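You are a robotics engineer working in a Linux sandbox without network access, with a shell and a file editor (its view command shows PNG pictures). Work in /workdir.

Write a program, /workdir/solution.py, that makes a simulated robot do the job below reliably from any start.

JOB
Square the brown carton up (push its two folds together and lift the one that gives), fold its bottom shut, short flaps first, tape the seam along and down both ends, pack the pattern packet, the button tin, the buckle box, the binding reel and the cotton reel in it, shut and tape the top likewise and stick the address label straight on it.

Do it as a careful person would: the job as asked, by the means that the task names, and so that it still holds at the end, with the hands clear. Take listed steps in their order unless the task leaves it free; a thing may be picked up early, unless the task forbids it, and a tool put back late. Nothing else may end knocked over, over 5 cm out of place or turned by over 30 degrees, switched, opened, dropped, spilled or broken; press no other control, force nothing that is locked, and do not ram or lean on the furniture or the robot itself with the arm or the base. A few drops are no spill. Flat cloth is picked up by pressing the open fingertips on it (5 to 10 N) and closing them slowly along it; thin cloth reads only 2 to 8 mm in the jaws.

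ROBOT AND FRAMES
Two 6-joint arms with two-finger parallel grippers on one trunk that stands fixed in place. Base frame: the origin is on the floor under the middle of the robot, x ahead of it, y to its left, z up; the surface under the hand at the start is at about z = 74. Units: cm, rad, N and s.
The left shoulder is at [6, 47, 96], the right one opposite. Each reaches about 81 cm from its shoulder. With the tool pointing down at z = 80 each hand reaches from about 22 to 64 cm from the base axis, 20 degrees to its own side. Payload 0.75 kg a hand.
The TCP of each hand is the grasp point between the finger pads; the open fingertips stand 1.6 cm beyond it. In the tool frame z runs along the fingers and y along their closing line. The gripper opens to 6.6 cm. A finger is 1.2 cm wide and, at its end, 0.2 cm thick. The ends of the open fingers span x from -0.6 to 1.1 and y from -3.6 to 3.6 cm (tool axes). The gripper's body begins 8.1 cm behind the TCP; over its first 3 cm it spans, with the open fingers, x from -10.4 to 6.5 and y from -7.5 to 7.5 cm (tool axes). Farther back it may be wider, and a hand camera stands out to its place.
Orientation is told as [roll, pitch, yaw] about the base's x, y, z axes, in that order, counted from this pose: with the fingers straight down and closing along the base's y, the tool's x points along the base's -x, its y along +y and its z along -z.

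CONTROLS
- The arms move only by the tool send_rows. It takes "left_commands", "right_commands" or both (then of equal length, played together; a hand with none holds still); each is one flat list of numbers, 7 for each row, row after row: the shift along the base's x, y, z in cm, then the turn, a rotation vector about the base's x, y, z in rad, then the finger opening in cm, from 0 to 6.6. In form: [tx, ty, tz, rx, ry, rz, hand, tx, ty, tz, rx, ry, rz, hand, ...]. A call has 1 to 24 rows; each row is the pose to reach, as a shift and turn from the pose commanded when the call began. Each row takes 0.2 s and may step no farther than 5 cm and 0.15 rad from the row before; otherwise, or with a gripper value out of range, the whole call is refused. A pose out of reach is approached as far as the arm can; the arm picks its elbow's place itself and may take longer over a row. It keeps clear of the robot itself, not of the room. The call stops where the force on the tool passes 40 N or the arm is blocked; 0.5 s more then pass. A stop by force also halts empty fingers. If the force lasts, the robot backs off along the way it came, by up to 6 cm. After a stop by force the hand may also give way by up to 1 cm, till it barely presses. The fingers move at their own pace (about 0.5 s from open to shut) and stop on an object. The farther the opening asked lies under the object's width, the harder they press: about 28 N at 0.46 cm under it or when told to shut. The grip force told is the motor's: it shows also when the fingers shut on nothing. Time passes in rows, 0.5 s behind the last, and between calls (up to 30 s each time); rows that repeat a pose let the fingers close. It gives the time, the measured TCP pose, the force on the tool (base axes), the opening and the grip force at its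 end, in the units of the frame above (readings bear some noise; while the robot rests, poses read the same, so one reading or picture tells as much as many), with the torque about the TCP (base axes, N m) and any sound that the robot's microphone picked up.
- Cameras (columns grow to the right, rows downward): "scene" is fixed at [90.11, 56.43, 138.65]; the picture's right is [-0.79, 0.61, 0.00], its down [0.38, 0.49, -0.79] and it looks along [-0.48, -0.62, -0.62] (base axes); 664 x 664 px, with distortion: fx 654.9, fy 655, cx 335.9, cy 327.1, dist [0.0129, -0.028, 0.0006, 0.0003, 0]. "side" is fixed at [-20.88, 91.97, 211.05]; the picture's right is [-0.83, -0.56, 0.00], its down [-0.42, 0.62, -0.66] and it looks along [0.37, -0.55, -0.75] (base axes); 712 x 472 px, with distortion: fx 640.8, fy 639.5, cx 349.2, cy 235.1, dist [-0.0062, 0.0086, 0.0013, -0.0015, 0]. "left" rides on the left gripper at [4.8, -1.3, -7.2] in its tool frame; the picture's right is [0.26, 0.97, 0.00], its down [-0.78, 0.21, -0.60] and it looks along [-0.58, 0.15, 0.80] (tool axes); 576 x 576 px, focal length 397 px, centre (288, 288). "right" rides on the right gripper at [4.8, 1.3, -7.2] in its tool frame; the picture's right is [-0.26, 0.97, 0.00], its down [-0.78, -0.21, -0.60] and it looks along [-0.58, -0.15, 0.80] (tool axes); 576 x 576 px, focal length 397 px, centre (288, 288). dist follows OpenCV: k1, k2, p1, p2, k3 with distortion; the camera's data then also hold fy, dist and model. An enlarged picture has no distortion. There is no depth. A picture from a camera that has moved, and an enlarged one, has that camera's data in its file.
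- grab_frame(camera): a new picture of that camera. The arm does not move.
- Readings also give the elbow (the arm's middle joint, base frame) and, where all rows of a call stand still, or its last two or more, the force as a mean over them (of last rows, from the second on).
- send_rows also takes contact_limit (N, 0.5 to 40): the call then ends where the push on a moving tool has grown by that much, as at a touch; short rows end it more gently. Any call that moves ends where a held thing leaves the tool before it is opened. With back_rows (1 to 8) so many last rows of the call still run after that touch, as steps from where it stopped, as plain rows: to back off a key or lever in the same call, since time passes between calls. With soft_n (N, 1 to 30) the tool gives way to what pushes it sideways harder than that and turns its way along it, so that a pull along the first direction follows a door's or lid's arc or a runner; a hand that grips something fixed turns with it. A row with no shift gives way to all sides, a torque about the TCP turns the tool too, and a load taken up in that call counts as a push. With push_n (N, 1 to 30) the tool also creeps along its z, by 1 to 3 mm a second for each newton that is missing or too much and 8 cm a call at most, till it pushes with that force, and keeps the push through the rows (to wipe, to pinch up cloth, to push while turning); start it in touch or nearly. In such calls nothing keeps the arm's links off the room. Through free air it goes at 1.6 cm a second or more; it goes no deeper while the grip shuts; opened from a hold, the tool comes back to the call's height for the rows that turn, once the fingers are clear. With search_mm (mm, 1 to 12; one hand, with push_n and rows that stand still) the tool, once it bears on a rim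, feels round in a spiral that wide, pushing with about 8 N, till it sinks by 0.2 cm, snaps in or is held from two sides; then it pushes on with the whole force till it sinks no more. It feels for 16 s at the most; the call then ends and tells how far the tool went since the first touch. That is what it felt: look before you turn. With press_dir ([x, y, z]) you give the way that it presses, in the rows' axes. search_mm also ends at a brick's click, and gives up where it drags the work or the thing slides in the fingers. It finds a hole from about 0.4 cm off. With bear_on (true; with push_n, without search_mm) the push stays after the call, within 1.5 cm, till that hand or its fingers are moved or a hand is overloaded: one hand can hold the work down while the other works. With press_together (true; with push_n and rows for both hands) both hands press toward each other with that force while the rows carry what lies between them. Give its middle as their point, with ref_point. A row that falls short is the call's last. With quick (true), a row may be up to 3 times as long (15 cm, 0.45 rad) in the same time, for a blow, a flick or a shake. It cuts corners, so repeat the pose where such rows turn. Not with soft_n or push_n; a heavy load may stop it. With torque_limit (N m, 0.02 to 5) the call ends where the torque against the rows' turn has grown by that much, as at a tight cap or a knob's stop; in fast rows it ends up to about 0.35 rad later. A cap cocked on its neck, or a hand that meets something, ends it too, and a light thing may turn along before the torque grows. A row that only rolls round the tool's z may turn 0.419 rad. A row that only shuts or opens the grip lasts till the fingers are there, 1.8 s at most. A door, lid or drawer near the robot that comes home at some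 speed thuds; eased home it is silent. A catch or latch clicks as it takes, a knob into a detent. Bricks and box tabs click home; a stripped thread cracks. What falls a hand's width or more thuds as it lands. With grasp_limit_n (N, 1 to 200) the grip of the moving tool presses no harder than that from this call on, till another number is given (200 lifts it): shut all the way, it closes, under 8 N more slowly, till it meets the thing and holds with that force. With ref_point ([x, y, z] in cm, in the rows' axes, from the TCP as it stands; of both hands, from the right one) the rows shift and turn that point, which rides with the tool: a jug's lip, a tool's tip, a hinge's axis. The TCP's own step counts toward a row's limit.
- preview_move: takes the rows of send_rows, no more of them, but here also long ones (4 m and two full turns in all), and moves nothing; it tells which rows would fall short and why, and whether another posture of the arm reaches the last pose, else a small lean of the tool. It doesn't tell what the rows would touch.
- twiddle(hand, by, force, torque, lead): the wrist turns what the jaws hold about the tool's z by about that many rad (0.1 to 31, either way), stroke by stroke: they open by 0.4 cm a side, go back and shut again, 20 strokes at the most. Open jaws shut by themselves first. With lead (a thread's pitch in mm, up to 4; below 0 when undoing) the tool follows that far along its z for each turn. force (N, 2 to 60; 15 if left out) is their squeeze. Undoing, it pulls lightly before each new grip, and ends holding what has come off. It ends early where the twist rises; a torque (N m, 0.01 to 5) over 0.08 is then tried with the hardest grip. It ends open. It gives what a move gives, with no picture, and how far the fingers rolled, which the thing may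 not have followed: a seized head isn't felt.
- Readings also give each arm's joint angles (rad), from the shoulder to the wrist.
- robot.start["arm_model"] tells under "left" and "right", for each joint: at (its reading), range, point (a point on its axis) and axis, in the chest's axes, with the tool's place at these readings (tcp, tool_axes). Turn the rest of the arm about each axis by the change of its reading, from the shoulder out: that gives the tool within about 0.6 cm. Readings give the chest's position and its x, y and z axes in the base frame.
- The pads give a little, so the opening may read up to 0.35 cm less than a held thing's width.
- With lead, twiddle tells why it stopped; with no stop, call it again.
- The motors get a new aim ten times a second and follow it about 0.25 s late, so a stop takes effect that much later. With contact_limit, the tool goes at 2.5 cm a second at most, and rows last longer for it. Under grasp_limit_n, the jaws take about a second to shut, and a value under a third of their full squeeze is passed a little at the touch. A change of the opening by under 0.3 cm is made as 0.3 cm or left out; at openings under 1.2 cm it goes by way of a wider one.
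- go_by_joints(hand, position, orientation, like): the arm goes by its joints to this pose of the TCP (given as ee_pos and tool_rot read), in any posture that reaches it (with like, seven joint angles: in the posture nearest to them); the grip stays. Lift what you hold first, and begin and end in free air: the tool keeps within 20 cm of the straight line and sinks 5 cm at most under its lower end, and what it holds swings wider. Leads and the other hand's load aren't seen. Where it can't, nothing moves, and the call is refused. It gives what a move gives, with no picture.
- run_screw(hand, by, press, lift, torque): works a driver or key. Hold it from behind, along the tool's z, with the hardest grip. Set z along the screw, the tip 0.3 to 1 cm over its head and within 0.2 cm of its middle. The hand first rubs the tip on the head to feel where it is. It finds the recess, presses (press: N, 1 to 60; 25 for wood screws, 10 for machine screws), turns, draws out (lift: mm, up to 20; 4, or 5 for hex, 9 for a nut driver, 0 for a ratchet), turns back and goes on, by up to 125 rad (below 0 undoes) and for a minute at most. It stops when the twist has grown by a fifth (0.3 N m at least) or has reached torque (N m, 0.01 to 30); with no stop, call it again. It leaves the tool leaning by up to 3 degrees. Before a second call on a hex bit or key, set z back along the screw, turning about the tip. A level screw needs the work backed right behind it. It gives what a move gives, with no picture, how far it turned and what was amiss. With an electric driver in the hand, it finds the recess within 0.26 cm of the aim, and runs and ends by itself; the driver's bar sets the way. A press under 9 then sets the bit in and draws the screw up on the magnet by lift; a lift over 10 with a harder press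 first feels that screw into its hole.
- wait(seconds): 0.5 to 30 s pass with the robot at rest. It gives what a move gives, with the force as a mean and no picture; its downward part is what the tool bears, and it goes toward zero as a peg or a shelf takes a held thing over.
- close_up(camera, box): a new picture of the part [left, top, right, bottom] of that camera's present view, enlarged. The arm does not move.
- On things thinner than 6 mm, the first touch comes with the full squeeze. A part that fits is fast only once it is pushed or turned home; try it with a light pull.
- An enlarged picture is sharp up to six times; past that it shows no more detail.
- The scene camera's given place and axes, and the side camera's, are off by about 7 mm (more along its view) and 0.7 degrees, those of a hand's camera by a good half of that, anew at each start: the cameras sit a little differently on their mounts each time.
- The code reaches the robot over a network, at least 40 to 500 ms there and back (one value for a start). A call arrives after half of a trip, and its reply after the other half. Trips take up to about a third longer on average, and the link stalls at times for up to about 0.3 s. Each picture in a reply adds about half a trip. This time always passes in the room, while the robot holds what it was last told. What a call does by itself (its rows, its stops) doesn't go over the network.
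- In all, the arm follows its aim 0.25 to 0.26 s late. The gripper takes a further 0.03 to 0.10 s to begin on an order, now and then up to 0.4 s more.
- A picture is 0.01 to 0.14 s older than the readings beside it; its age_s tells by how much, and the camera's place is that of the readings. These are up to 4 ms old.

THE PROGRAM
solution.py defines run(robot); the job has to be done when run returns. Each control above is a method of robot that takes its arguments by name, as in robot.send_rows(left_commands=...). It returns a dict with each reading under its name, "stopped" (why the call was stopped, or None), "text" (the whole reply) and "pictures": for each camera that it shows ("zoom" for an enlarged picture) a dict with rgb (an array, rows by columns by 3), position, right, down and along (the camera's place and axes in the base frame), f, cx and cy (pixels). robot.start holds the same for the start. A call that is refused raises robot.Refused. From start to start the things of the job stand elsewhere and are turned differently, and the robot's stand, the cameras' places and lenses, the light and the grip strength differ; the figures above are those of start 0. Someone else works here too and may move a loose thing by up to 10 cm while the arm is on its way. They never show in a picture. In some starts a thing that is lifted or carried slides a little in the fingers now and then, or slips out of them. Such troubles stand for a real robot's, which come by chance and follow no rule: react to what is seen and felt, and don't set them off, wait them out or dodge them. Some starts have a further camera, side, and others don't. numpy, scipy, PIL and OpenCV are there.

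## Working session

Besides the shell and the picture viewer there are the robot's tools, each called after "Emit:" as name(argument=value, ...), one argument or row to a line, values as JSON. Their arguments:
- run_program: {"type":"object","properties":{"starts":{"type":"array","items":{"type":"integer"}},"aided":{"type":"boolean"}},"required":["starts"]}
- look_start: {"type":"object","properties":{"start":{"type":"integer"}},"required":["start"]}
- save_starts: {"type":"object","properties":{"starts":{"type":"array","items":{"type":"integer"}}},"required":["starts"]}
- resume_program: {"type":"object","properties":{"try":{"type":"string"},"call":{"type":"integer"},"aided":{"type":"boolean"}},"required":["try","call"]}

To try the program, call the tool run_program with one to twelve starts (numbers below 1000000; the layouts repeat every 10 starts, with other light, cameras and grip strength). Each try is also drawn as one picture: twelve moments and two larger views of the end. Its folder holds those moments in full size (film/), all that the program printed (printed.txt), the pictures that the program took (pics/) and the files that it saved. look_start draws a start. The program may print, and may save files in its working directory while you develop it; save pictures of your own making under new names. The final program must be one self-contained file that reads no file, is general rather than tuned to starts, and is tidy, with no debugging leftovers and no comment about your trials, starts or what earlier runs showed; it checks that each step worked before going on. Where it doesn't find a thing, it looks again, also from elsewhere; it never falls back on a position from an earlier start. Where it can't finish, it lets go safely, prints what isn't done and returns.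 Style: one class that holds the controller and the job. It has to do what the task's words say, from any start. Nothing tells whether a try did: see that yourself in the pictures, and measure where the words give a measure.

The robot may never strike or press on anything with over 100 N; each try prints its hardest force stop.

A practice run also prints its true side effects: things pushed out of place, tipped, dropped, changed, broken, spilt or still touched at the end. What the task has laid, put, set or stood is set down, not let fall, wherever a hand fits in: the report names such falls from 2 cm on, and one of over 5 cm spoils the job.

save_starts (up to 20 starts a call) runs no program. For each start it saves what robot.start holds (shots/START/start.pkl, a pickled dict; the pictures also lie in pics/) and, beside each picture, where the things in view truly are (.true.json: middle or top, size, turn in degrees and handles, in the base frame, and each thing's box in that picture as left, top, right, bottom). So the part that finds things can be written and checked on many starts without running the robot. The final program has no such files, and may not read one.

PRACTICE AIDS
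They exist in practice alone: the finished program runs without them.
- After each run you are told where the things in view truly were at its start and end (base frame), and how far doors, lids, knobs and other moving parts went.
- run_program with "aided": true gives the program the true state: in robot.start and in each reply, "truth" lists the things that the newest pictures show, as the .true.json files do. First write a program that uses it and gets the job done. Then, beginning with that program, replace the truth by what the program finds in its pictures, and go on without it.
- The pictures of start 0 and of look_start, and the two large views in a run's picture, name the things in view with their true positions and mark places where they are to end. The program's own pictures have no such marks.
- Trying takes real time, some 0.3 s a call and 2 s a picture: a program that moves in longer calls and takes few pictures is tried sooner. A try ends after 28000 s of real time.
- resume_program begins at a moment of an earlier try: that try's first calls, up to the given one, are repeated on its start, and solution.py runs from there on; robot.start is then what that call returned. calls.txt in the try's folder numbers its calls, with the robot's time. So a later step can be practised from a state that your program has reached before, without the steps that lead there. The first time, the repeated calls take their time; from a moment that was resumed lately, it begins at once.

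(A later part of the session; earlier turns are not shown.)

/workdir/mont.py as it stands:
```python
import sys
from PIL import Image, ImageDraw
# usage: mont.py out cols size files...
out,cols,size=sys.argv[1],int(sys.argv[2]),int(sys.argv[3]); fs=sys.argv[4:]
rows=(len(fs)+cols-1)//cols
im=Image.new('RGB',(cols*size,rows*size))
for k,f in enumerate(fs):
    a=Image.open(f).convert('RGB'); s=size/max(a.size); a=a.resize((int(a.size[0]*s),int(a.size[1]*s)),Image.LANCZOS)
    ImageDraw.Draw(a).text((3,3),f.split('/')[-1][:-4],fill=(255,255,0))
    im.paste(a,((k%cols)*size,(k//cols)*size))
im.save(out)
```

```bash
cd /workdir && ls
```

```text
base.py
dry.py
exp.py
fake.py
fit2.py
fitk.py
geo.py
keys
kin.py
last.sh
lastn.sh
lg.sh
lib.py
log.txt
mk.sh
mkkeys.py
mont.py
pics
rec.pkl
runs
shots
solution.py
src
start0
t1.py
t2.py
t3.py
t4.py
t5.py
t6.py
t7.py
t8.py
v
```

```bash
cd /workdir && cat src/00_head.py src/10_motion.py
```

```text
"""Square a flat carton, tape its bottom, pack it, tape its top and label it, with two arms."""
import cv2
import numpy as np
from scipy.optimize import least_squares
from scipy.spatial.transform import Rotation

HANDS = ("left", "right")
UP = np.array([0.0, 0.0, 1.0])
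TABLE = 74.0

# Arm: shoulder places, link lengths (cm), joint ranges (rad) and joint stiffness (N m / rad).
SHOULDER = {"left": np.array([6.0, 47.0, 96.0]), "right": np.array([6.0, -47.0, 96.0])}
MIRROR = {"left": -1.0, "right": 1.0}
UPPER_ARM, FOREARM, HAND, ELBOW_OFFSET = 30.594, 30.0, 19.97, np.arctan2(6, 30)
JOINT_RANGE = np.array([[-3.054, 3.054], [-1.815, 1.2217], [0.035, 3.1067],
                        [-3.054, 3.054], [-1.8326, 2.199], [-3.054, 3.054]])
STIFFNESS = np.array([76.0, 150.0, 230.0, 65.0, 100.0, 15.0])
TIP, EDGE, OPEN, SPREAD = 1.6, 0.6, 6.6, 5.0

# Points that outline a hand, in tool axes from the TCP.
OUTLINE = np.array([(x, side * y, z) for side in (-1, 1) for x, y, z in [
    (0, 3.6, 1.6), (0, 0.5, 1.6), (1.8, 4.5, -3), (-1.8, 4.5, -3), (2.8, 7.5, -8.1), (-2.8, 7.5, -8.1), (2.8, 7.5, -12),
    (-2.8, 7.5, -12), (6.5, 2.3, -6.5), (6.5, 2.3, -9), (-7, 2.2, -9), (-10.4, 2.2, -10), (-10.4, 2.2, -14),
    (3.5, 3.5, -16), (-3.5, 3.5, -16), (3.5, 3.5, -23), (-3.5, 3.5, -23)]])

# Carton, between its creases.
LONG, WIDE, HIGH, FLAP, CARD = 22.0, 15.0, 10.0, 7.5, 0.35


def vec(*values):
    return np.array(values, float)


def unit(v):
    return np.asarray(v, float) / np.linalg.norm(v)


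def sind(a):
    return np.sin(np.radians(a))


def cosd(a):
    return np.cos(np.radians(a))


def heading(a):
    """The level unit vector at an azimuth in degrees."""
    return vec(cosd(a), sind(a), 0)


def azimuth(v):
    return np.degrees(np.arctan2(v[1], v[0]))


def rotation(rotvec):
    return Rotation.from_rotvec(rotvec).as_matrix()


def turn(axis, degrees):
    return rotation(unit(axis) * np.radians(degrees))


def rotvec(R):
    return Rotation.from_matrix(R).as_rotvec()


def tool_axes(z, y):
    """Tool axes with the fingers along z and their closing line as near to y as it gets."""
    z = unit(z)
    y = unit(y - z * (y @ z))
    return np.column_stack([np.cross(y, z), y, z])


def about_y(a):
    c, s = np.cos(a), np.sin(a)
    return np.array([[c, 0, s], [0, 1, 0], [-s, 0, c]])


def about_z(a):
    c, s = np.cos(a), np.sin(a)
    return np.array([[c, -s, 0], [s, c, 0], [0, 0, 1]])


def forward(hand, q):
    """The TCP's place and axes at the six joint angles q."""
    m = MIRROR[hand]
    waist = about_z(m * q[0])
    fore = waist @ about_y(q[1] + q[2])
    R = fore @ about_z(m * q[3]) @ about_y(q[4]) @ about_z(m * q[5])
    upper = waist @ about_y(q[1] + ELBOW_OFFSET)
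    return SHOULDER[hand] + upper[:, 2] * UPPER_ARM + fore[:, 2] * FOREARM + R[:, 2] * HAND, R


def stretch(hand, p, R):
    """How far the wrist is from the shoulder with the tool at this pose."""
    return np.linalg.norm(p - R[:, 2] * HAND - SHOULDER[hand])


def postures(hand, p, R):
    """The two sets of joint angles that reach a pose, or come nearest to it."""
    m = MIRROR[hand]
    w = p - R[:, 2] * HAND - SHOULDER[hand]
    waist = np.arctan2(w[1], w[0])
    bend = np.arccos(np.clip((w @ w - UPPER_ARM ** 2 - FOREARM ** 2) / (2 * UPPER_ARM * FOREARM), -1, 0.995))
    lift = np.arctan2(np.hypot(w[0], w[1]), w[2]) - np.arctan2(FOREARM * np.sin(bend), UPPER_ARM + FOREARM * np.cos(bend))
    M = (about_z(waist) @ about_y(lift + bend)).T @ R
    roll, pitch, spin = np.arctan2(M[1, 2], M[0, 2]), np.arccos(np.clip(M[2, 2], -1, 1)), np.arctan2(M[2, 1], -M[2, 0])
    arm = [m * waist, lift - ELBOW_OFFSET, bend + ELBOW_OFFSET]
    return (vec(*arm, m * roll, pitch, m * spin),
            vec(*arm, m * (roll - np.copysign(np.pi, roll)), -pitch, m * (spin - np.copysign(np.pi, spin))))


def room(q):
    """The least distance of a joint from the end of its range."""
    return min((q - JOINT_RANGE[:, 0]).min(), (JOINT_RANGE[:, 1] - q).min())


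def nearest_posture(hand, p, R, near):
    return min(postures(hand, p, R), key=lambda q: np.abs(q - near).sum())


def jacobian(hand, q):
    """TCP travel in cm for each joint's radian."""
    p = forward(hand, q)[0]
    return np.column_stack([(forward(hand, q + 1e-5 * e)[0] - p) / 1e-5 for e in np.eye(6)])


def at_tip(point, R, edge=0.0, side=0.0):
    """The TCP pose that puts the fingertips' middle at a point, or a spot beside it along the tool's x and y."""
    return point - R @ vec(edge, side, TIP), R


class Trouble(Exception):
    """A step did not work and could not be mended."""


class Packer:
    """The controller and the job."""

    def __init__(self, robot):
        self.robot = robot
        self.reply = robot.start
        self.sent = {h: self.pose(h) for h in HANDS}
        self.aim = dict(self.sent)
        self.planned = {h: self.joints(h) for h in HANDS}
        self.trim = {h: np.zeros(6) for h in HANDS}
        self.push = {h: np.zeros(3) for h in HANDS}
        self.gap = {h: OPEN for h in HANDS}
        self.blocks = {"stand": (vec(0, 0, 0), heading(0), 18, 70, 84)}

    # ---------------------------------------------------------------- moving the arms

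    def pose(self, hand):
        axes = Rotation.from_euler("xyz", self.reply[hand + "_tool_rot"]).as_matrix() @ np.diag([-1.0, 1.0, -1.0])
        return vec(*self.reply[hand + "_ee_pos"]), axes

    def joints(self, hand):
        return np.delete(vec(*self.reply[hand + "_joint angles"]), 2)

    def tips(self, hand, edge=0.0, side=0.0):
        p, R = self.pose(hand)
        return p + R @ vec(edge, side, TIP)

    def send(self, rows, **options):
        """Play rows of (place, axes, opening) for each hand; False if the robot stopped on the way."""
        count = len(next(iter(rows.values())))
        for first in range(0, count, 24):
            commands = {}
            for h, path in rows.items():
                p0, R0 = self.sent[h]
                commands[h + "_commands"] = [float(x) for p, R, gap in path[first:first + 24]
                                             for x in (*(p - p0), *rotvec(R @ R0.T), gap)]
            self.reply = self.robot.send_rows(**commands, **options)
            for h, path in rows.items():
                p, R, self.gap[h] = path[first:first + 24][-1]
                self.sent[h] = (p, R)
            if self.reply["stopped"]:
                for h in rows:
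                    self.sent[h] = self.pose(h)
                    self.adopt(h)
                return False
        return True

    def adopt(self, hand):
        """Take the measured pose as the aim, so that the next move starts free of strain."""
        self.aim[hand], self.planned[hand] = self.pose(hand), self.joints(hand)
        self.trim[hand], self.push[hand] = np.zeros(6), np.zeros(3)

    def drive(self, plans, step=4.0, **options):
        """Pass through waypoints of (joint angles, opening, force), leading the soft joints so that they exert the force."""
        rows = {h: [] for h in plans}
        last = dict(self.sent)
        for points in zip(*plans.values()):
            goal = {}
            for h, (q, gap, force) in zip(plans, points):
                lead = jacobian(h, q).T @ force / 100 / STIFFNESS if force.any() else 0
                goal[h] = forward(h, np.clip(q + self.trim[h] + lead, JOINT_RANGE[:, 0] + 0.01, JOINT_RANGE[:, 1] - 0.01))
                self.planned[h], self.aim[h], self.push[h] = q, forward(h, q), force
            swings = {h: rotvec(goal[h][1] @ last[h][1].T) for h in plans}
            count = int(np.ceil(max(1, *(max(np.linalg.norm(goal[h][0] - last[h][0]) / step, np.linalg.norm(swings[h]) / 0.145)
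                                         for h in plans))))
            for h, (q, gap, force) in zip(plans, points):
                p0, R0 = last[h]
                rows[h] += [(p0 + (goal[h][0] - p0) * f, rotation(swings[h] * f) @ R0, gap)
                            for f in np.arange(1, count + 1) / count]
            last = goal
        return self.send(rows, **options)

    def waypoint(self, hand, near, p=None, R=None, gap=None, force=None):
        p = self.aim[hand][0] if p is None else p
        R = self.aim[hand][1] if R is None else R
        return (nearest_posture(hand, p, R, near), self.gap[hand] if gap is None else gap,
                np.zeros(3) if force is None else force)

    def follow(self, step=4.0, options=None, **paths):
        """Move one or both hands in straight lines through lists of (place, axes[, opening[, force]])."""
        plans = {}
        for h, path in paths.items():
            plans[h], near = [], self.planned[h]
            for goal in path:
                plans[h].append(self.waypoint(h, near, *goal))
                near = plans[h][-1][0]
        return self.drive(plans, step, **(options or {}))

    def move(self, step=4.0, options=None, **goals):
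        return self.follow(step, options, **{h: [goal] for h, goal in goals.items()})

    def shifted(self, hand, by, gap=None):
        return self.aim[hand][0] + by, self.aim[hand][1], gap

    def headroom(self, p, R, margin=2.0):
        """How far a hand at this pose has to rise to be clear of the table and of what stands on it."""
        points = p + OUTLINE @ R.T
        need = TABLE + margin - points[:, 2].min()
        for centre, way, half_length, half_width, top in self.blocks.values():
            d = points - centre
            over = (np.abs(d @ way) < half_length + margin) & (np.abs(d @ np.cross(UP, way)) < half_width + margin)
            if over.any():
                need = max(need, top + margin - points[over, 2].min())
        return max(need, 0.0)

    def swing(self, **goals):
        """Go to poses along straight lines of the joints, rising over what is in the way."""
        plans, parts = {}, np.linspace(0, 1, 41)
        for h, (p, R, *rest) in goals.items():
            q0, q1 = self.planned[h] + self.trim[h], postures(h, p, R)[0]
            line = [q0 + (q1 - q0) * f for f in parts]
            poses = [forward(h, q) for q in line]
            need = np.array([self.headroom(*pose) for pose in poses])
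            rise = np.maximum((need - 25 * np.abs(parts[:, None] - parts)).max(axis=1), 0)
            path = [q0] + [nearest_posture(h, pose[0] + UP * dz, pose[1], q) for q, pose, dz in zip(line, poses, rise)] + [q1]
            poses = [forward(h, q) for q in path]
            rows = [max(np.linalg.norm(b[0] - a[0]) / 4.4, np.linalg.norm(rotvec(b[1] @ a[1].T)) / 0.135, 1e-6)
                    for a, b in zip(poses, poses[1:])]
            plans[h] = (np.array(path), np.cumsum([0] + rows), rest[0] if rest and rest[0] is not None else self.gap[h])
            self.trim[h] = np.zeros(6)
        count = int(np.ceil(max(rows[-1] for _, rows, _ in plans.values())))
        return self.drive({h: [(vec(*(np.interp(f * rows[-1], rows, joint) for joint in path.T)), gap, np.zeros(3))
                               for f in np.arange(1, count + 1) / count] for h, (path, rows, gap) in plans.items()}, 4.9)

    def settle(self, *hands, within=0.2, rounds=2):
        """Lead the joints until the free hands rest where they are aimed."""
        for _ in range(rounds):
            late = [h for h in hands if np.linalg.norm(self.pose(h)[0] - self.aim[h][0]) > within
                    or np.linalg.norm(rotvec(self.pose(h)[1] @ self.aim[h][1].T)) > 0.03]
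            if not late:
                return
            for h in late:
                self.trim[h] = np.clip(self.trim[h] + self.planned[h] - self.joints(h), -0.15, 0.15)
            self.drive({h: [(self.planned[h], self.gap[h], self.push[h])] for h in late})

    def grip(self, hand, gap, **options):
        return self.drive({hand: [(self.planned[hand], gap, self.push[hand])]}, **options)


    def land(self, **goals):
        """Lower the fingertips to rest lightly on the table at these poses."""
        self.move(0.8, **{h: (p - UP * 0.45, R) for h, (p, R) in goals.items()})
        for h in goals:
            self.adopt(h)
```

```bash
cd /workdir && cat src/30_square.py src/40_turn.py src/90_dev.py exp.py; cat mk.sh lg.sh
```

```text
    # ---------------------------------------------------------------- squaring the carton

    @staticmethod
    def leaning(inward, lean, cube_inward=True):
        """Tool axes: fingers down, their tips leaning toward `inward`, closing across that direction."""
        z = inward * sind(lean) - UP * cosd(lean)
        return tool_axes(z, np.cross(inward, UP) * (1 if cube_inward else -1))

    def drag(self, fold, left, by):
        """Slide the flat carton to the left, or to the right, with the fingertips of one hand on top of it."""
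        hand, way = ("right", left) if by > 0 else ("left", -left)
        R = self.leaning(way, 15)
        spot = fold - left * (20 if by > 0 else 12) + UP * 1.0
        self.swing(**{hand: (*at_tip(spot + UP * 6, R, -EDGE), OPEN)})
        self.move(1.5, **{hand: at_tip(spot + UP * 0.3, R, -EDGE)})
        force = way * 3 - UP * 6
        self.follow(1.0, **{hand: [(*at_tip(spot, R, -EDGE), OPEN, -UP * 6), (*at_tip(spot + left * by, R, -EDGE), OPEN, force)]})
        self.move(**{hand: at_tip(spot + left * by + UP * 7, R, -EDGE)})

    def both(self, holds, step=4.0):
        return self.follow(step, left=[h[0] for h in holds], right=[h[1] for h in holds])

    def square_up(self, fold, left, over=139):
        """Push the folds together and lift the right one. `fold` is the left one's middle, `left` points to it from the other."""
        stop, lifter = self.leaning(-left, 22), self.leaning(left, 18)
        near, far = fold + left * 2.0, fold - left * (LONG + WIDE + 2.4)
        self.swing(left=(*at_tip(near + UP * 9, stop, -EDGE), SPREAD), right=(*at_tip(far + UP * 9, lifter, -EDGE), SPREAD))
        self.move(left=at_tip(near + UP * 2, stop, -EDGE), right=at_tip(far + UP * 2, lifter, -EDGE))
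        self.settle(*HANDS)
        self.land(left=at_tip(near, stop, -EDGE), right=at_tip(far, lifter, -EDGE))
        self.move(right=self.shifted("right", UP * 0.05 + left * 0.6), left=self.shifted("left", UP * 0.1))
        apart = (self.tips("left", EDGE) - self.tips("right", EDGE)) @ left
        self.move(0.6, right=self.shifted("right", left * (apart - LONG - WIDE + 1.0)))
        near, far = self.tips("left", EDGE), self.tips("right", EDGE)

        def hold(angle, tilt, force):
            """Both hands with the carton opened by `angle` and its left corner raised by `tilt` about the edge on the table."""
            moved = -left * np.interp(angle, [40, 90], [0, 8]) - UP * np.interp(angle, [40, 90], [0, 0.6])
            a = near + moved + LONG * (left * (cosd(tilt) - 1) + UP * sind(tilt))
            b = far + moved + WIDE * (left * (1 - cosd(angle - tilt)) + UP * (sind(angle - tilt) - sind(2)))
            along = unit(b - a) * force
            return ((*at_tip(a, self.leaning(-left, max(22, angle - tilt - 37)), EDGE), SPREAD, along - UP * 2 * (angle < 15)),
                    (*at_tip(b, self.leaning(left, np.interp(angle, [2, 8, 90, 150], [18, 25, 30, 40])), EDGE), SPREAD, -along))

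        self.both([hold(a, 0, f) for a, f in [(2, 8), (3, 14), (5, 16), (8, 18), (11, 20), (14, 21), (17, 21)]], 1.5)
        self.note("lifted")
        self.both([hold(a, 0, np.interp(a, [17, 38], [20, 5])) for a in range(20, 42, 3)])
        self.both([hold(a, (a - 42) * 0.66, 3) for a in range(46, 96, 5)])
        self.both([hold(a, (a - 42) * 0.66, 3) for a in np.linspace(96, over, 13)])
        self.both([hold(a, t, 0) for a, t in zip(np.linspace(over, 92, 12), np.linspace((over - 42) * 0.66, 22, 12))])
        p, R = self.aim["right"]
        self.both([(hold(92, t, 0)[0], (p - left * out + UP * out / 2, R)) for t, out in ((20, 2), (17, 5), (14, 8))])
        self.follow(1.0, left=[self.shifted("left", left * 3), self.shifted("left", left * 5 + UP * 3)])
        self.note("free", fold - left * 22 + UP * 8)

    def stand_up(self, centre, along, angle, place, yaw):
        """Pinch the upper bottom flap of the lying tube and raise it until the tube stands on its top flaps."""
        axis = np.cross(along, UP)
        hinge = centre + (UP * sind(angle) - along * cosd(angle)) * WIDE / 2 + UP * CARD / 2 - axis * HIGH / 2
        lever = UP * (WIDE + CARD) - axis * (HIGH + FLAP)

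        def pinch(hinge, R, gap, back=0.0):
            z = R @ (axis * cosd(15) - along * sind(15))
            return hinge - R @ axis * 5.0 - z * back, tool_axes(z, R @ UP), gap

        self.blocks["carton"] = (centre, along, 13.5, 12.6, TABLE + 15.5)
        R = turn(along, 20)
        self.swing(left=pinch(hinge - UP * 0.8, R, OPEN, 7), right=(vec(32, -22, 106), self.leaning(heading(yaw), 20), 0))
        self.settle("left", within=0.4, rounds=1)
        self.move(2, left=pinch(hinge - UP * 0.8, R, OPEN))
        self.follow(left=[pinch(hinge + UP * dz, R, gap) for dz, gap in ((0, 5), (1, 3), (2, 0), (3, 0))])
        self.note("pinched", centre)
        path = []
        for f in np.linspace(0, 1, 15):
            R = turn(UP, (yaw - azimuth(along)) * f) @ turn(along, 20 + 70 * f)
            spot = hinge + (place + heading(yaw - 90) * WIDE / 2 - hinge) * f
            spot[2] = TABLE + (R @ lever)[2] + np.interp(f, [0, 0.8, 1], [2.5, 2.5, 2.0])
            path.append(pinch(spot, R, 0))
        self.follow(left=path)
        self.note("up", place + UP * 14)
        self.move(1, left=self.shifted("left", -UP * 1.0))
        self.note("set")
        self.blocks["carton"] = (place, heading(yaw), 12.5, 8, TABLE + HIGH + 2 * FLAP)

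    def true_up(self, centre, along, angle, over):
        """While the left hand holds the far wall, hook the right wall and bend the tube past square."""
        across = np.cross(along, UP)
        corner = centre + (across * sind(angle) - along * cosd(angle)) * WIDE / 2 - along * LONG / 2
        corner[2] = TABLE + HIGH + 2 * FLAP - 2.7
        R = self.leaning(along, 15)

        def hook(angle, clear, up=0.0):
            side, normal = along * cosd(angle) - across * sind(angle), along * sind(angle) + across * cosd(angle)
            return (*at_tip(corner + side * 12 + normal * (2.0 + clear) + UP * up, R), 0)

        self.move(right=hook(angle, 2.0, 5.5))
        self.follow(2, right=[hook(angle, 2.0)] + [hook(a, 0) for a in np.linspace(angle, over, 8)])
        self.note("bent", centre)
        self.follow(2, right=[hook(a, 0) for a in np.linspace(over, 78, 7)] + [hook(78, 0, 6)])
        self.note("let", centre)
        self.grip("left", 4)
        self.move(left=self.shifted("left", UP * 8 + along * 4), right=self.shifted("right", UP * 2 - along * 8))

    # ---------------------------------------------------------------- turning the carton over

    @staticmethod
    def clamp(middle, across, slant, half, gap, force=0.0, tilt=35):
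        """Both hands on opposite walls, `half` from the middle along `across`, their fingers slanting toward `slant`."""
        holds = []
        for out in (across, -across):
            R = tool_axes(slant * sind(tilt) - out * cosd(tilt), np.cross(out, slant))
            holds.append((*at_tip(middle + out * half, R, EDGE), gap, -out * force))
        return holds

    def roll(self, centre, across, half, held, place, heights, way=1):
        """Lift the carton between both hands, give it a quarter turn about `across` and set it down at (spot, azimuth)."""
        slant = turn(across, -45 * way) @ -UP
        spot, yaw = place[0], place[1] - azimuth(across)
        free = self.clamp(centre + held + UP * 6, across, slant, half + 4, OPEN)
        self.swing(left=free[0][:3], right=free[1][:3])
        self.both([self.clamp(centre + held, across, slant, half + 2.5, OPEN)])
        self.settle(*HANDS, within=0.4, rounds=1)
        self.both([self.clamp(centre + held, across, slant, half, OPEN, f) for f in (0, 5, 9)], 1.0)
        self.note("clamped")

        def carried(f, height, out=0.0, force=9.0):
            R = turn(UP, yaw * f) @ turn(across, 90 * way * f)
            middle = centre + (spot - centre) * f
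            middle[2] = TABLE + height
            return self.clamp(middle + R @ held, R @ across, R @ slant, half + out, OPEN, force)

        high = np.hypot(*heights) + 2
        self.both([carried(0, heights[0] + 3)] + [carried(f, np.interp(f, [0, 0.4, 1], [heights[0] + 4, high, high - 1])) for f in np.linspace(0, 1, 13)[1:]], 3)
        self.note("rolled")
        self.both([carried(1, heights[1] - 0.2)], 0.8)
        self.note("set")
        self.both([carried(1, heights[1] - 0.2, 0, 3), carried(1, heights[1], 1, 0), carried(1, heights[1] + 1, 4, 0)], 1.5)

    # ---------------------------------------------------------------- flaps

    def on_flap(self, hinge, out, angle, lean, radius=5.0, clear=0.0, gap=0.0, force=0.0):
        """Fingertips on the outer face of a flap that is folded in by `angle`."""
        along, normal = UP * cosd(angle) - out * sind(angle), out * cosd(angle) + UP * sind(angle)
        R = self.leaning(-out, lean)
        edge = EDGE * np.clip((90 - lean - angle) / 10, -1, 1)
        return (*at_tip(hinge + along * radius + normal * (CARD + clear), R, edge), gap, -normal * force)
# ======== development aids
import pickle, glob, copy
DRY=False
np.set_printoptions(precision=1,suppress=True,linewidth=200)
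_log=open('log.txt','w')
def log(*a):
    _log.write(' '.join(f'{x:.2f}' if isinstance(x,float) else str(x) for x in a)+'\n'); _log.flush()
def _short(n): return n.replace('brown carton','').replace(' flap','').replace('bottom','B').replace('top','T').replace(' ','')
def angles(tr):
    T={_short(t['name']):t for t in tr if t['name'].startswith('brown')}; out=''
    for n in ('rightwall','leftwall','backwall'):
        if n in T: out+=f"th={T[n]['now'] if n!='backwall' else 180-T[n]['now']:.0f}"; break
    for e in 'BT': out+=' '+e+'['+' '.join(f"{n[0]}{T[n+e]['now']:.0f}" for n in ('front','back','left','right') if n+e in T)+']'
    if '' in T: t=T['']; out+=f" C={t['centre']} y{t['yaw']:.0f} t{t['tilt']}"
    return out
def _proj(pic,P):
    P=np.asarray(P,float)-pic['position']; return pic['cx']+pic['f']*(P@pic['right'])/(P@pic['along']),pic['cy']+pic['f']*(P@pic['down'])/(P@pic['along'])
def which(robot):
    key=robot.start['pictures']['scene']['rgb'][::16,::16].astype(int)
    for f in glob.glob('/workdir/keys/*.npy'):
        if np.abs(np.load(f)-key).mean()<0.01: return int(f.split('/')[-1][:-4])
def shot(s,P,half=24,cam='scene'):
    if cam not in s.__dict__.setdefault('_fixed',{}): s._fixed[cam]=s.robot.start.get('pictures',{}).get(cam) or s.robot.grab_frame(camera=cam)['pictures'][cam]
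    pic=s._fixed[cam]; u,v=_proj(pic,P); r=half*pic['f']/np.linalg.norm(np.asarray(P)-pic['position'])
    H,W=pic['rgb'].shape[:2]; r=min(r,H/2-1); u=np.clip(u,r,W-r); v=np.clip(v,r,H-r)
    r=s.robot.close_up(camera=cam,box=[int(b) for b in (u-r,v-r,u+r,v+r)]); s.reply=dict(s.reply,truth=r.get('truth',[]))
def note(s,tag,P=None,half=24,hands=HANDS):
    if P is not None: shot(s,vec(P[0],P[1],max(P[2],82)),half)
    if DRY: return
    o=f"{tag} t{s.reply['time']:.0f}"
    for h in hands:
        p=s.pose(h)[0]; o+=f" {h[0]}{p} e{p-s.aim[h][0]} F{np.round(s.reply[h+'_wrist_force']).astype(int)}"
    log(o,angles(s.reply.get('truth',[])),(s.reply['stopped'] or '')[:40])
Packer.note=note; Packer.shot=shot
def truth(s): return {t['name']:t for t in s.reply.get('truth',[])}
REC=[]; _send=Packer.send
def send(s,rows,**kw):
    ok=_send(s,rows,**kw); r=s.reply
    REC.append(({k:v for k,v in r.items() if k not in ('pictures','text')},rows,dict(s.planned),kw,copy.deepcopy({k:v for k,v in s.__dict__.items() if k not in ('robot','reply','_fixed')}))); pickle.dump(REC,open('rec.pkl','wb'))
    odd=[k[:60]+':'+str(v)[:60] for k,v in r.items() if ('reach' in k or 'sound' in k or 'clear' in k or 'short' in k) and v]
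    if not ok or odd: log('  !!',(r['stopped'] or '')[:90],*odd)
    return ok
Packer.send=send
def flat_truth(s):
    T=truth(s); t=T.get('brown carton left wall') or T['brown carton back wall']; w=-vec(*t['axis']); left=np.cross(UP,w)
    fold=vec(*t['centre'])+left*(7.5 if 'left' in t['name'] else 26); fold[2]=TABLE
    return fold,left
def box_truth(s):
    """centre, a (toward the carton's left wall), t (toward its top), theta"""
    T=truth(s)
    for n in ('left','right','back'):
        w=T.get('brown carton %s wall'%n)
        if not w: continue
        c=vec(*w['centre']); k=unit(vec(*w['axis'])); d=unit(vec(*w['pivot'])-c); th=w['now']
        if n=='left': t=-k; d=turn(t,-1.3)@d; a=turn(t,th-180)@d; return c-a*11.18,a,t,th
        if n=='right': t=-k; d=turn(t,-1.3)@-d; a=turn(t,th-180)@d; return c+a*11.18,a,t,th
        t=-k; th=180-th; a=turn(t,-0.9)@-d; return c-turn(t,180-th)@a*7.68,a,t,th
def look(s,P=(42,4,86)):
    shot(s,vec(*P),26); return box_truth(s)
def resumed(robot,*runs):
    s=Packer(robot); t=robot.start['time']
    for run in runs:
        for r,rows,pl,kw,*st in pickle.load(open(f'/workdir/runs/{run}/rec.pkl','rb')):
            if r['time']>t+0.05: break
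            for h,path in rows.items():
                s.sent[h]=path[-1][:2]; s.gap[h]=path[-1][2]; s.planned[h]=pl[h]; s.aim[h]=forward(h,pl[h])
            if st: s.__dict__.update(st[0])
    return s
def run(robot):
    s=resumed(robot,'028_start15'); c,a,t,th=look(s); spot=c
    s.blocks["carton"] = (c, a, 12.5, 8, TABLE + HIGH + 2 * FLAP)
    a=unit(a*vec(1,1,0)); n=np.cross(-UP,a); o=a*sind(th)+n*cosd(th); rim=c+UP*4.7
    def sh(angle,lean,**k): return [s.on_flap(rim+a*11*g,o*g,angle,lean,gap=6.0,**k) for g in (1,-1)]
    p=sh(0,50,clear=4.5,radius=6); s.swing(left=p[0][:3],right=p[1][:3])
    s.both([sh(0,50,clear=1.5,radius=6)])
    s.settle(*HANDS,rounds=1); s.note('near',spot+UP*10,16)
    for d in (0.8,0.2,-0.3,-0.8,-1.3,-1.8):
        s.both([sh(0,50,clear=d,radius=6)]); s.note(str(d))
        if d<0: s.reply=robot.wait(seconds=2); s.note('  w',spot+UP*10 if d in(-0.3,-1.3) else None,16)
#!/bin/bash
cd /workdir; cat src/[0-9]*.py exp.py > solution.py; python3 -c "import solution"
#!/bin/bash
# logs of the newest run
n=$(ls runs | tail -1 | cut -d_ -f1); for d in runs/${n}_*; do echo "# $d"; sed 's/  */ /g; s/\[ /[/g; s/ \]/]/g' $d/log.txt; grep -A8 Traceback $d/printed.txt; done
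```

```bash
cd /workdir && ls runs | tail -5; tail -12 runs/028_start15/calls.txt; ./mk.sh; ls runs/028_start15 runs/028_start15/film
```

```text
027_start15
027_start25
028_start15
028_start25
028_start35
30 52.5 s send_rows
31 52.6 s close_up
32 58.0 s send_rows
33 58.9 s send_rows
34 59.9 s send_rows
35 61.5 s send_rows
36 63.6 s send_rows
37 63.7 s close_up
38 65.2 s send_rows
39 65.3 s close_up
40 68.8 s send_rows
41 68.9 s close_up
runs/028_start15:
calls.txt
film
film.png
log.txt
pics
printed.txt
rec.pkl
solution.py

runs/028_start15/film:
00_0s.png
01_6s.png
02_14s.png
03_19s.png
04_26s.png
05_31s.png
06_44s.png
07_50s.png
08_58s.png
09_64s.png
10_69s.png
11_69s.png
```

Emit:
resume_program(
  try="028_start15",
  call=31,
  aided=true,
)

```text
start 15: the program ran to its end; ended at 76 s after 18 calls; force stops 0; side effects: kit carton left bottom is still touched; kit carton right bottom is still touched; picture: runs/029_start15/film.png
truly, at the start (base frame, cm): brown carton middle [37.2, 15.5, 74.2], turned -90.0 degrees; pattern packet middle [43.7, 44.4, 75.9], turned 98.0 degrees; brown carton inside top [32.7, 15.5, 81.8], turned -90.0 degrees; button tin middle [53.2, 40.4, 76.1], turned 94.0 degrees; buckle box middle [52.6, 49.4, 76.0], turned 86.0 degrees; binding reel middle [61.7, 41.0, 76.0], turned 94.0 degrees; cotton reel middle [61.2, 50.0, 77.4], turned 94.0 degrees; address label middle [51.3, -39.7, 82.4], turned -91.0 degrees; brown carton back wall middle [37.1, 0.5, 75.1], turned to 178.0 degrees (shut 90.0, open 0.0); brown carton back bottom flap middle [28.2, 0.5, 75.1], turned to 0.0 degrees (shut 90.0, open 0.0); brown carton back top flap middle [46.0, 0.4, 75.1], turned to 0.0 degrees (shut 90.0, open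 0.0); brown carton front bottom flap middle [28.3, 15.5, 74.2], turned to 0.0 degrees (shut 90.0, open 0.0); brown carton left wall middle [37.2, 19.0, 74.8], turned to 2.0 degrees (shut 90.0, open 0.0); brown carton front top flap middle [46.1, 15.4, 74.2], turned to 0.0 degrees (shut 90.0, open 0.0); brown carton left bottom flap middle [28.7, 19.0, 74.8], turned to 0.0 degrees (shut 90.0, open 0.0); brown carton left top flap middle [45.7, 18.9, 74.8], turned to 0.0 degrees (shut 90.0, open 0.0)
truly, at the end (base frame, cm): brown carton middle [31.5, 3.9, 86.6], turned -52.0 degrees; pattern packet middle [43.7, 44.4, 75.9], turned 98.0 degrees; brown carton inside top [37.6, 8.6, 91.1], turned -52.0 degrees; button tin middle [53.2, 40.4, 76.1], turned 94.0 degrees; buckle box middle [52.6, 49.4, 76.0], turned 86.0 degrees; binding reel middle [61.7, 41.0, 76.0], turned 94.0 degrees; cotton reel middle [61.2, 50.0, 77.4], turned 94.0 degrees; address label middle [51.3, -39.7, 82.4], turned -91.0 degrees; brown carton left bottom flap middle [32.3, 13.8, 95.1], turned to 3.2 degrees (shut 90.0, open 0.0); brown carton right bottom flap middle [45.9, -3.4, 95.1], turned to 4.2 degrees (shut 90.0, open 0.0); brown carton left wall middle [32.3, 14.1, 86.6], turned to 61.0 degrees (shut 90.0, open 0.0); brown carton right wall middle [45.9, -3.6, 86.6], turned to 61.0 degrees (shut 90.0, open 0.0); brown carton front bottom flap middle [31.5, 3.9, 95.5], turned to -0.6 degrees (shut 90.0, open 0.0); brown carton back bottom flap middle [46.6, 6.5, 95.5], turned to 0.3 degrees (shut 90.0, open 0.0); brown carton back wall middle [46.6, 6.5, 86.6], turned to 119.0 degrees (shut 90.0, open 0.0); brown carton left top flap middle [32.3, 14.1, 78.2], turned to -1.4 degrees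 (shut 90.0, open 0.0)
truly, parts that move: brown carton back wall turns from 90 (shut) to 0 (open) degrees: 178 at the start, 45 to 178 on the way, 119 at the end; brown carton back bottom flap turns from 90 (shut) to 0 (open) degrees: 0 at the start, -8.7 to 4.5 on the way, 0.3 at the end; brown carton back top flap turns from 90 (shut) to 0 (open) degrees: 0 at the start, 0 to 7.1 on the way, 0.8 at the end; brown carton front bottom flap turns from 90 (shut) to 0 (open) degrees: 0 at the start, -0.6 to 0 on the way, -0.6 at the end; brown carton left wall turns from 90 (shut) to 0 (open) degrees: 2 at the start, 2 to 135 on the way, 61 at the end; brown carton front top flap turns from 90 (shut) to 0 (open) degrees: 0 at the start, 0 to 2.8 on the way, 1 at the end; brown carton left bottom flap turns from 90 (shut) to 0 (open) degrees: 0 at the start, 0 to 3.2 on the way, 3.2 at the end; brown carton left top flap turns from 90 (shut) to 0 (open) degrees: 0 at the start, -1.4 to 0 on the way, -1.4 at the end
```

```bash
cd /workdir && ./lg.sh | cut -c1-220; ls runs/029_start15/pics; python3 mont.py v/m.png 3 500 $(ls runs/029_start15/pics/*zoom*.png | head -6)
```

```text
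# runs/029_start15
near t60 l[35. 19.4 98.1] e[0.2 -0.1 0.2] F[-1 2 2] r[42.4 -8.4 97.8] e[-0.1 -0. -0.1] F[-8 -4 0] th=83 B[f-1 b1 l0 r-2] T[l-1] C=[31.2, 4.1, 86.6] y-73 t90 
0.8 t61 l[34.9 18.8 97.8] e[-0.1 0.1 -0.1] F[-4 4 0] r[42.5 -7.9 97.7] e[0.1 -0.2 -0.2] F[-7 -6 0] th=83 B[f-1 b1 l0 r-2] T[l-1] C=[31.2, 4.1, 86.6] y-73 t90 
0.2 t62 l[35. 18.2 97.7] e[-0.1 0.1 -0.2] F[-4 4 -1] r[42.4 -7.3 97.7] e[0.1 -0.2 -0.1] F[-7 -5 0] th=83 B[f-1 b1 l0 r-2] T[l-1] C=[31.2, 4.1, 86.6] y-73 t90 
-0.3 t63 l[35.1 17.9 97.7] e[-0.1 0.2 -0.1] F[-4 4 -1] r[42.5 -7. 97.7] e[0.3 -0.3 -0.1] F[-8 -6 0] th=81 B[f-1 b1 l2 r2] T[l-1] C=[31.1, 4.0, 86.6] y-72 t90 
 w t66 l[35.2 17.8 97.8] e[-0. 0.2 -0.1] F[-4 4 1] r[42.5 -6.9 97.8] e[0.4 -0.3 -0.1] F[-6 -6 -1] th=81 B[f-1 b1 l2 r2] T[l-1] C=[31.1, 4.0, 86.6] y-72 t90 
-0.8 t67 l[35.2 17.4 97.7] e[-0. 0.3 -0.2] F[-5 5 0] r[42.5 -6.6 97.7] e[0.4 -0.5 -0.2] F[-7 -7 -1] th=76 B[f-1 b1 l3 r4] T[l-1] C=[30.4, 3.7, 86.6] y-67 t90 
 w t69 l[35.2 17.4 97.7] e[-0. 0.2 -0.2] F[-5 4 0] r[42.6 -6.6 97.7] e[0.5 -0.4 -0.2] F[-7 -6 0] th=76 B[f-1 b1 l3 r4] T[l-1] C=[30.4, 3.7, 86.6] y-67 t90 
-1.3 t70 l[35.3 16.9 97.7] e[-0. 0.2 -0.2] F[-6 5 -1] r[42.3 -6. 97.7] e[0.3 -0.4 -0.1] F[-8 -7 0] th=67 B[f-1 b1 l3 r4] T[l-1] C=[31.5, 3.9, 86.6] y-58 t90 
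 w t73 l[35.3 16.8 97.7] e[-0. 0.2 -0.1] F[-5 5 -1] r[42.3 -6. 97.8] e[0.3 -0.3 -0.1] F[-7 -6 0] th=66 B[f-1 b1 l3 r4] T[l-1] C=[31.5, 3.9, 86.6] y-57 t90 
-1.8 t74 l[35.4 16.4 97.6] e[-0.1 0.2 -0.3] F[-5 5 0] r[42.2 -5.6 97.7] e[0.3 -0.4 -0.2] F[-7 -7 -1] th=61 B[f-1 b0 l3 r4] T[l-1] C=[31.5, 3.9, 86.6] y-52 t90 
 w t76 l[35.4 16.4 97.7] e[-0. 0.2 -0.2] F[-4 4 0] r[42.2 -5.5 97.7] e[0.3 -0.4 -0.1] F[-6 -6 -1] th=61 B[f-1 b0 l3 r4] T[l-1] C=[31.5, 3.9, 86.6] y-52 t90 
040_zoom.json
040_zoom.png
041_scene.json
041_scene.png
042_zoom.json
042_zoom.png
047_zoom.json
047_zoom.png
053_zoom.json
053_zoom.png
059_zoom.json
059_zoom.png
```

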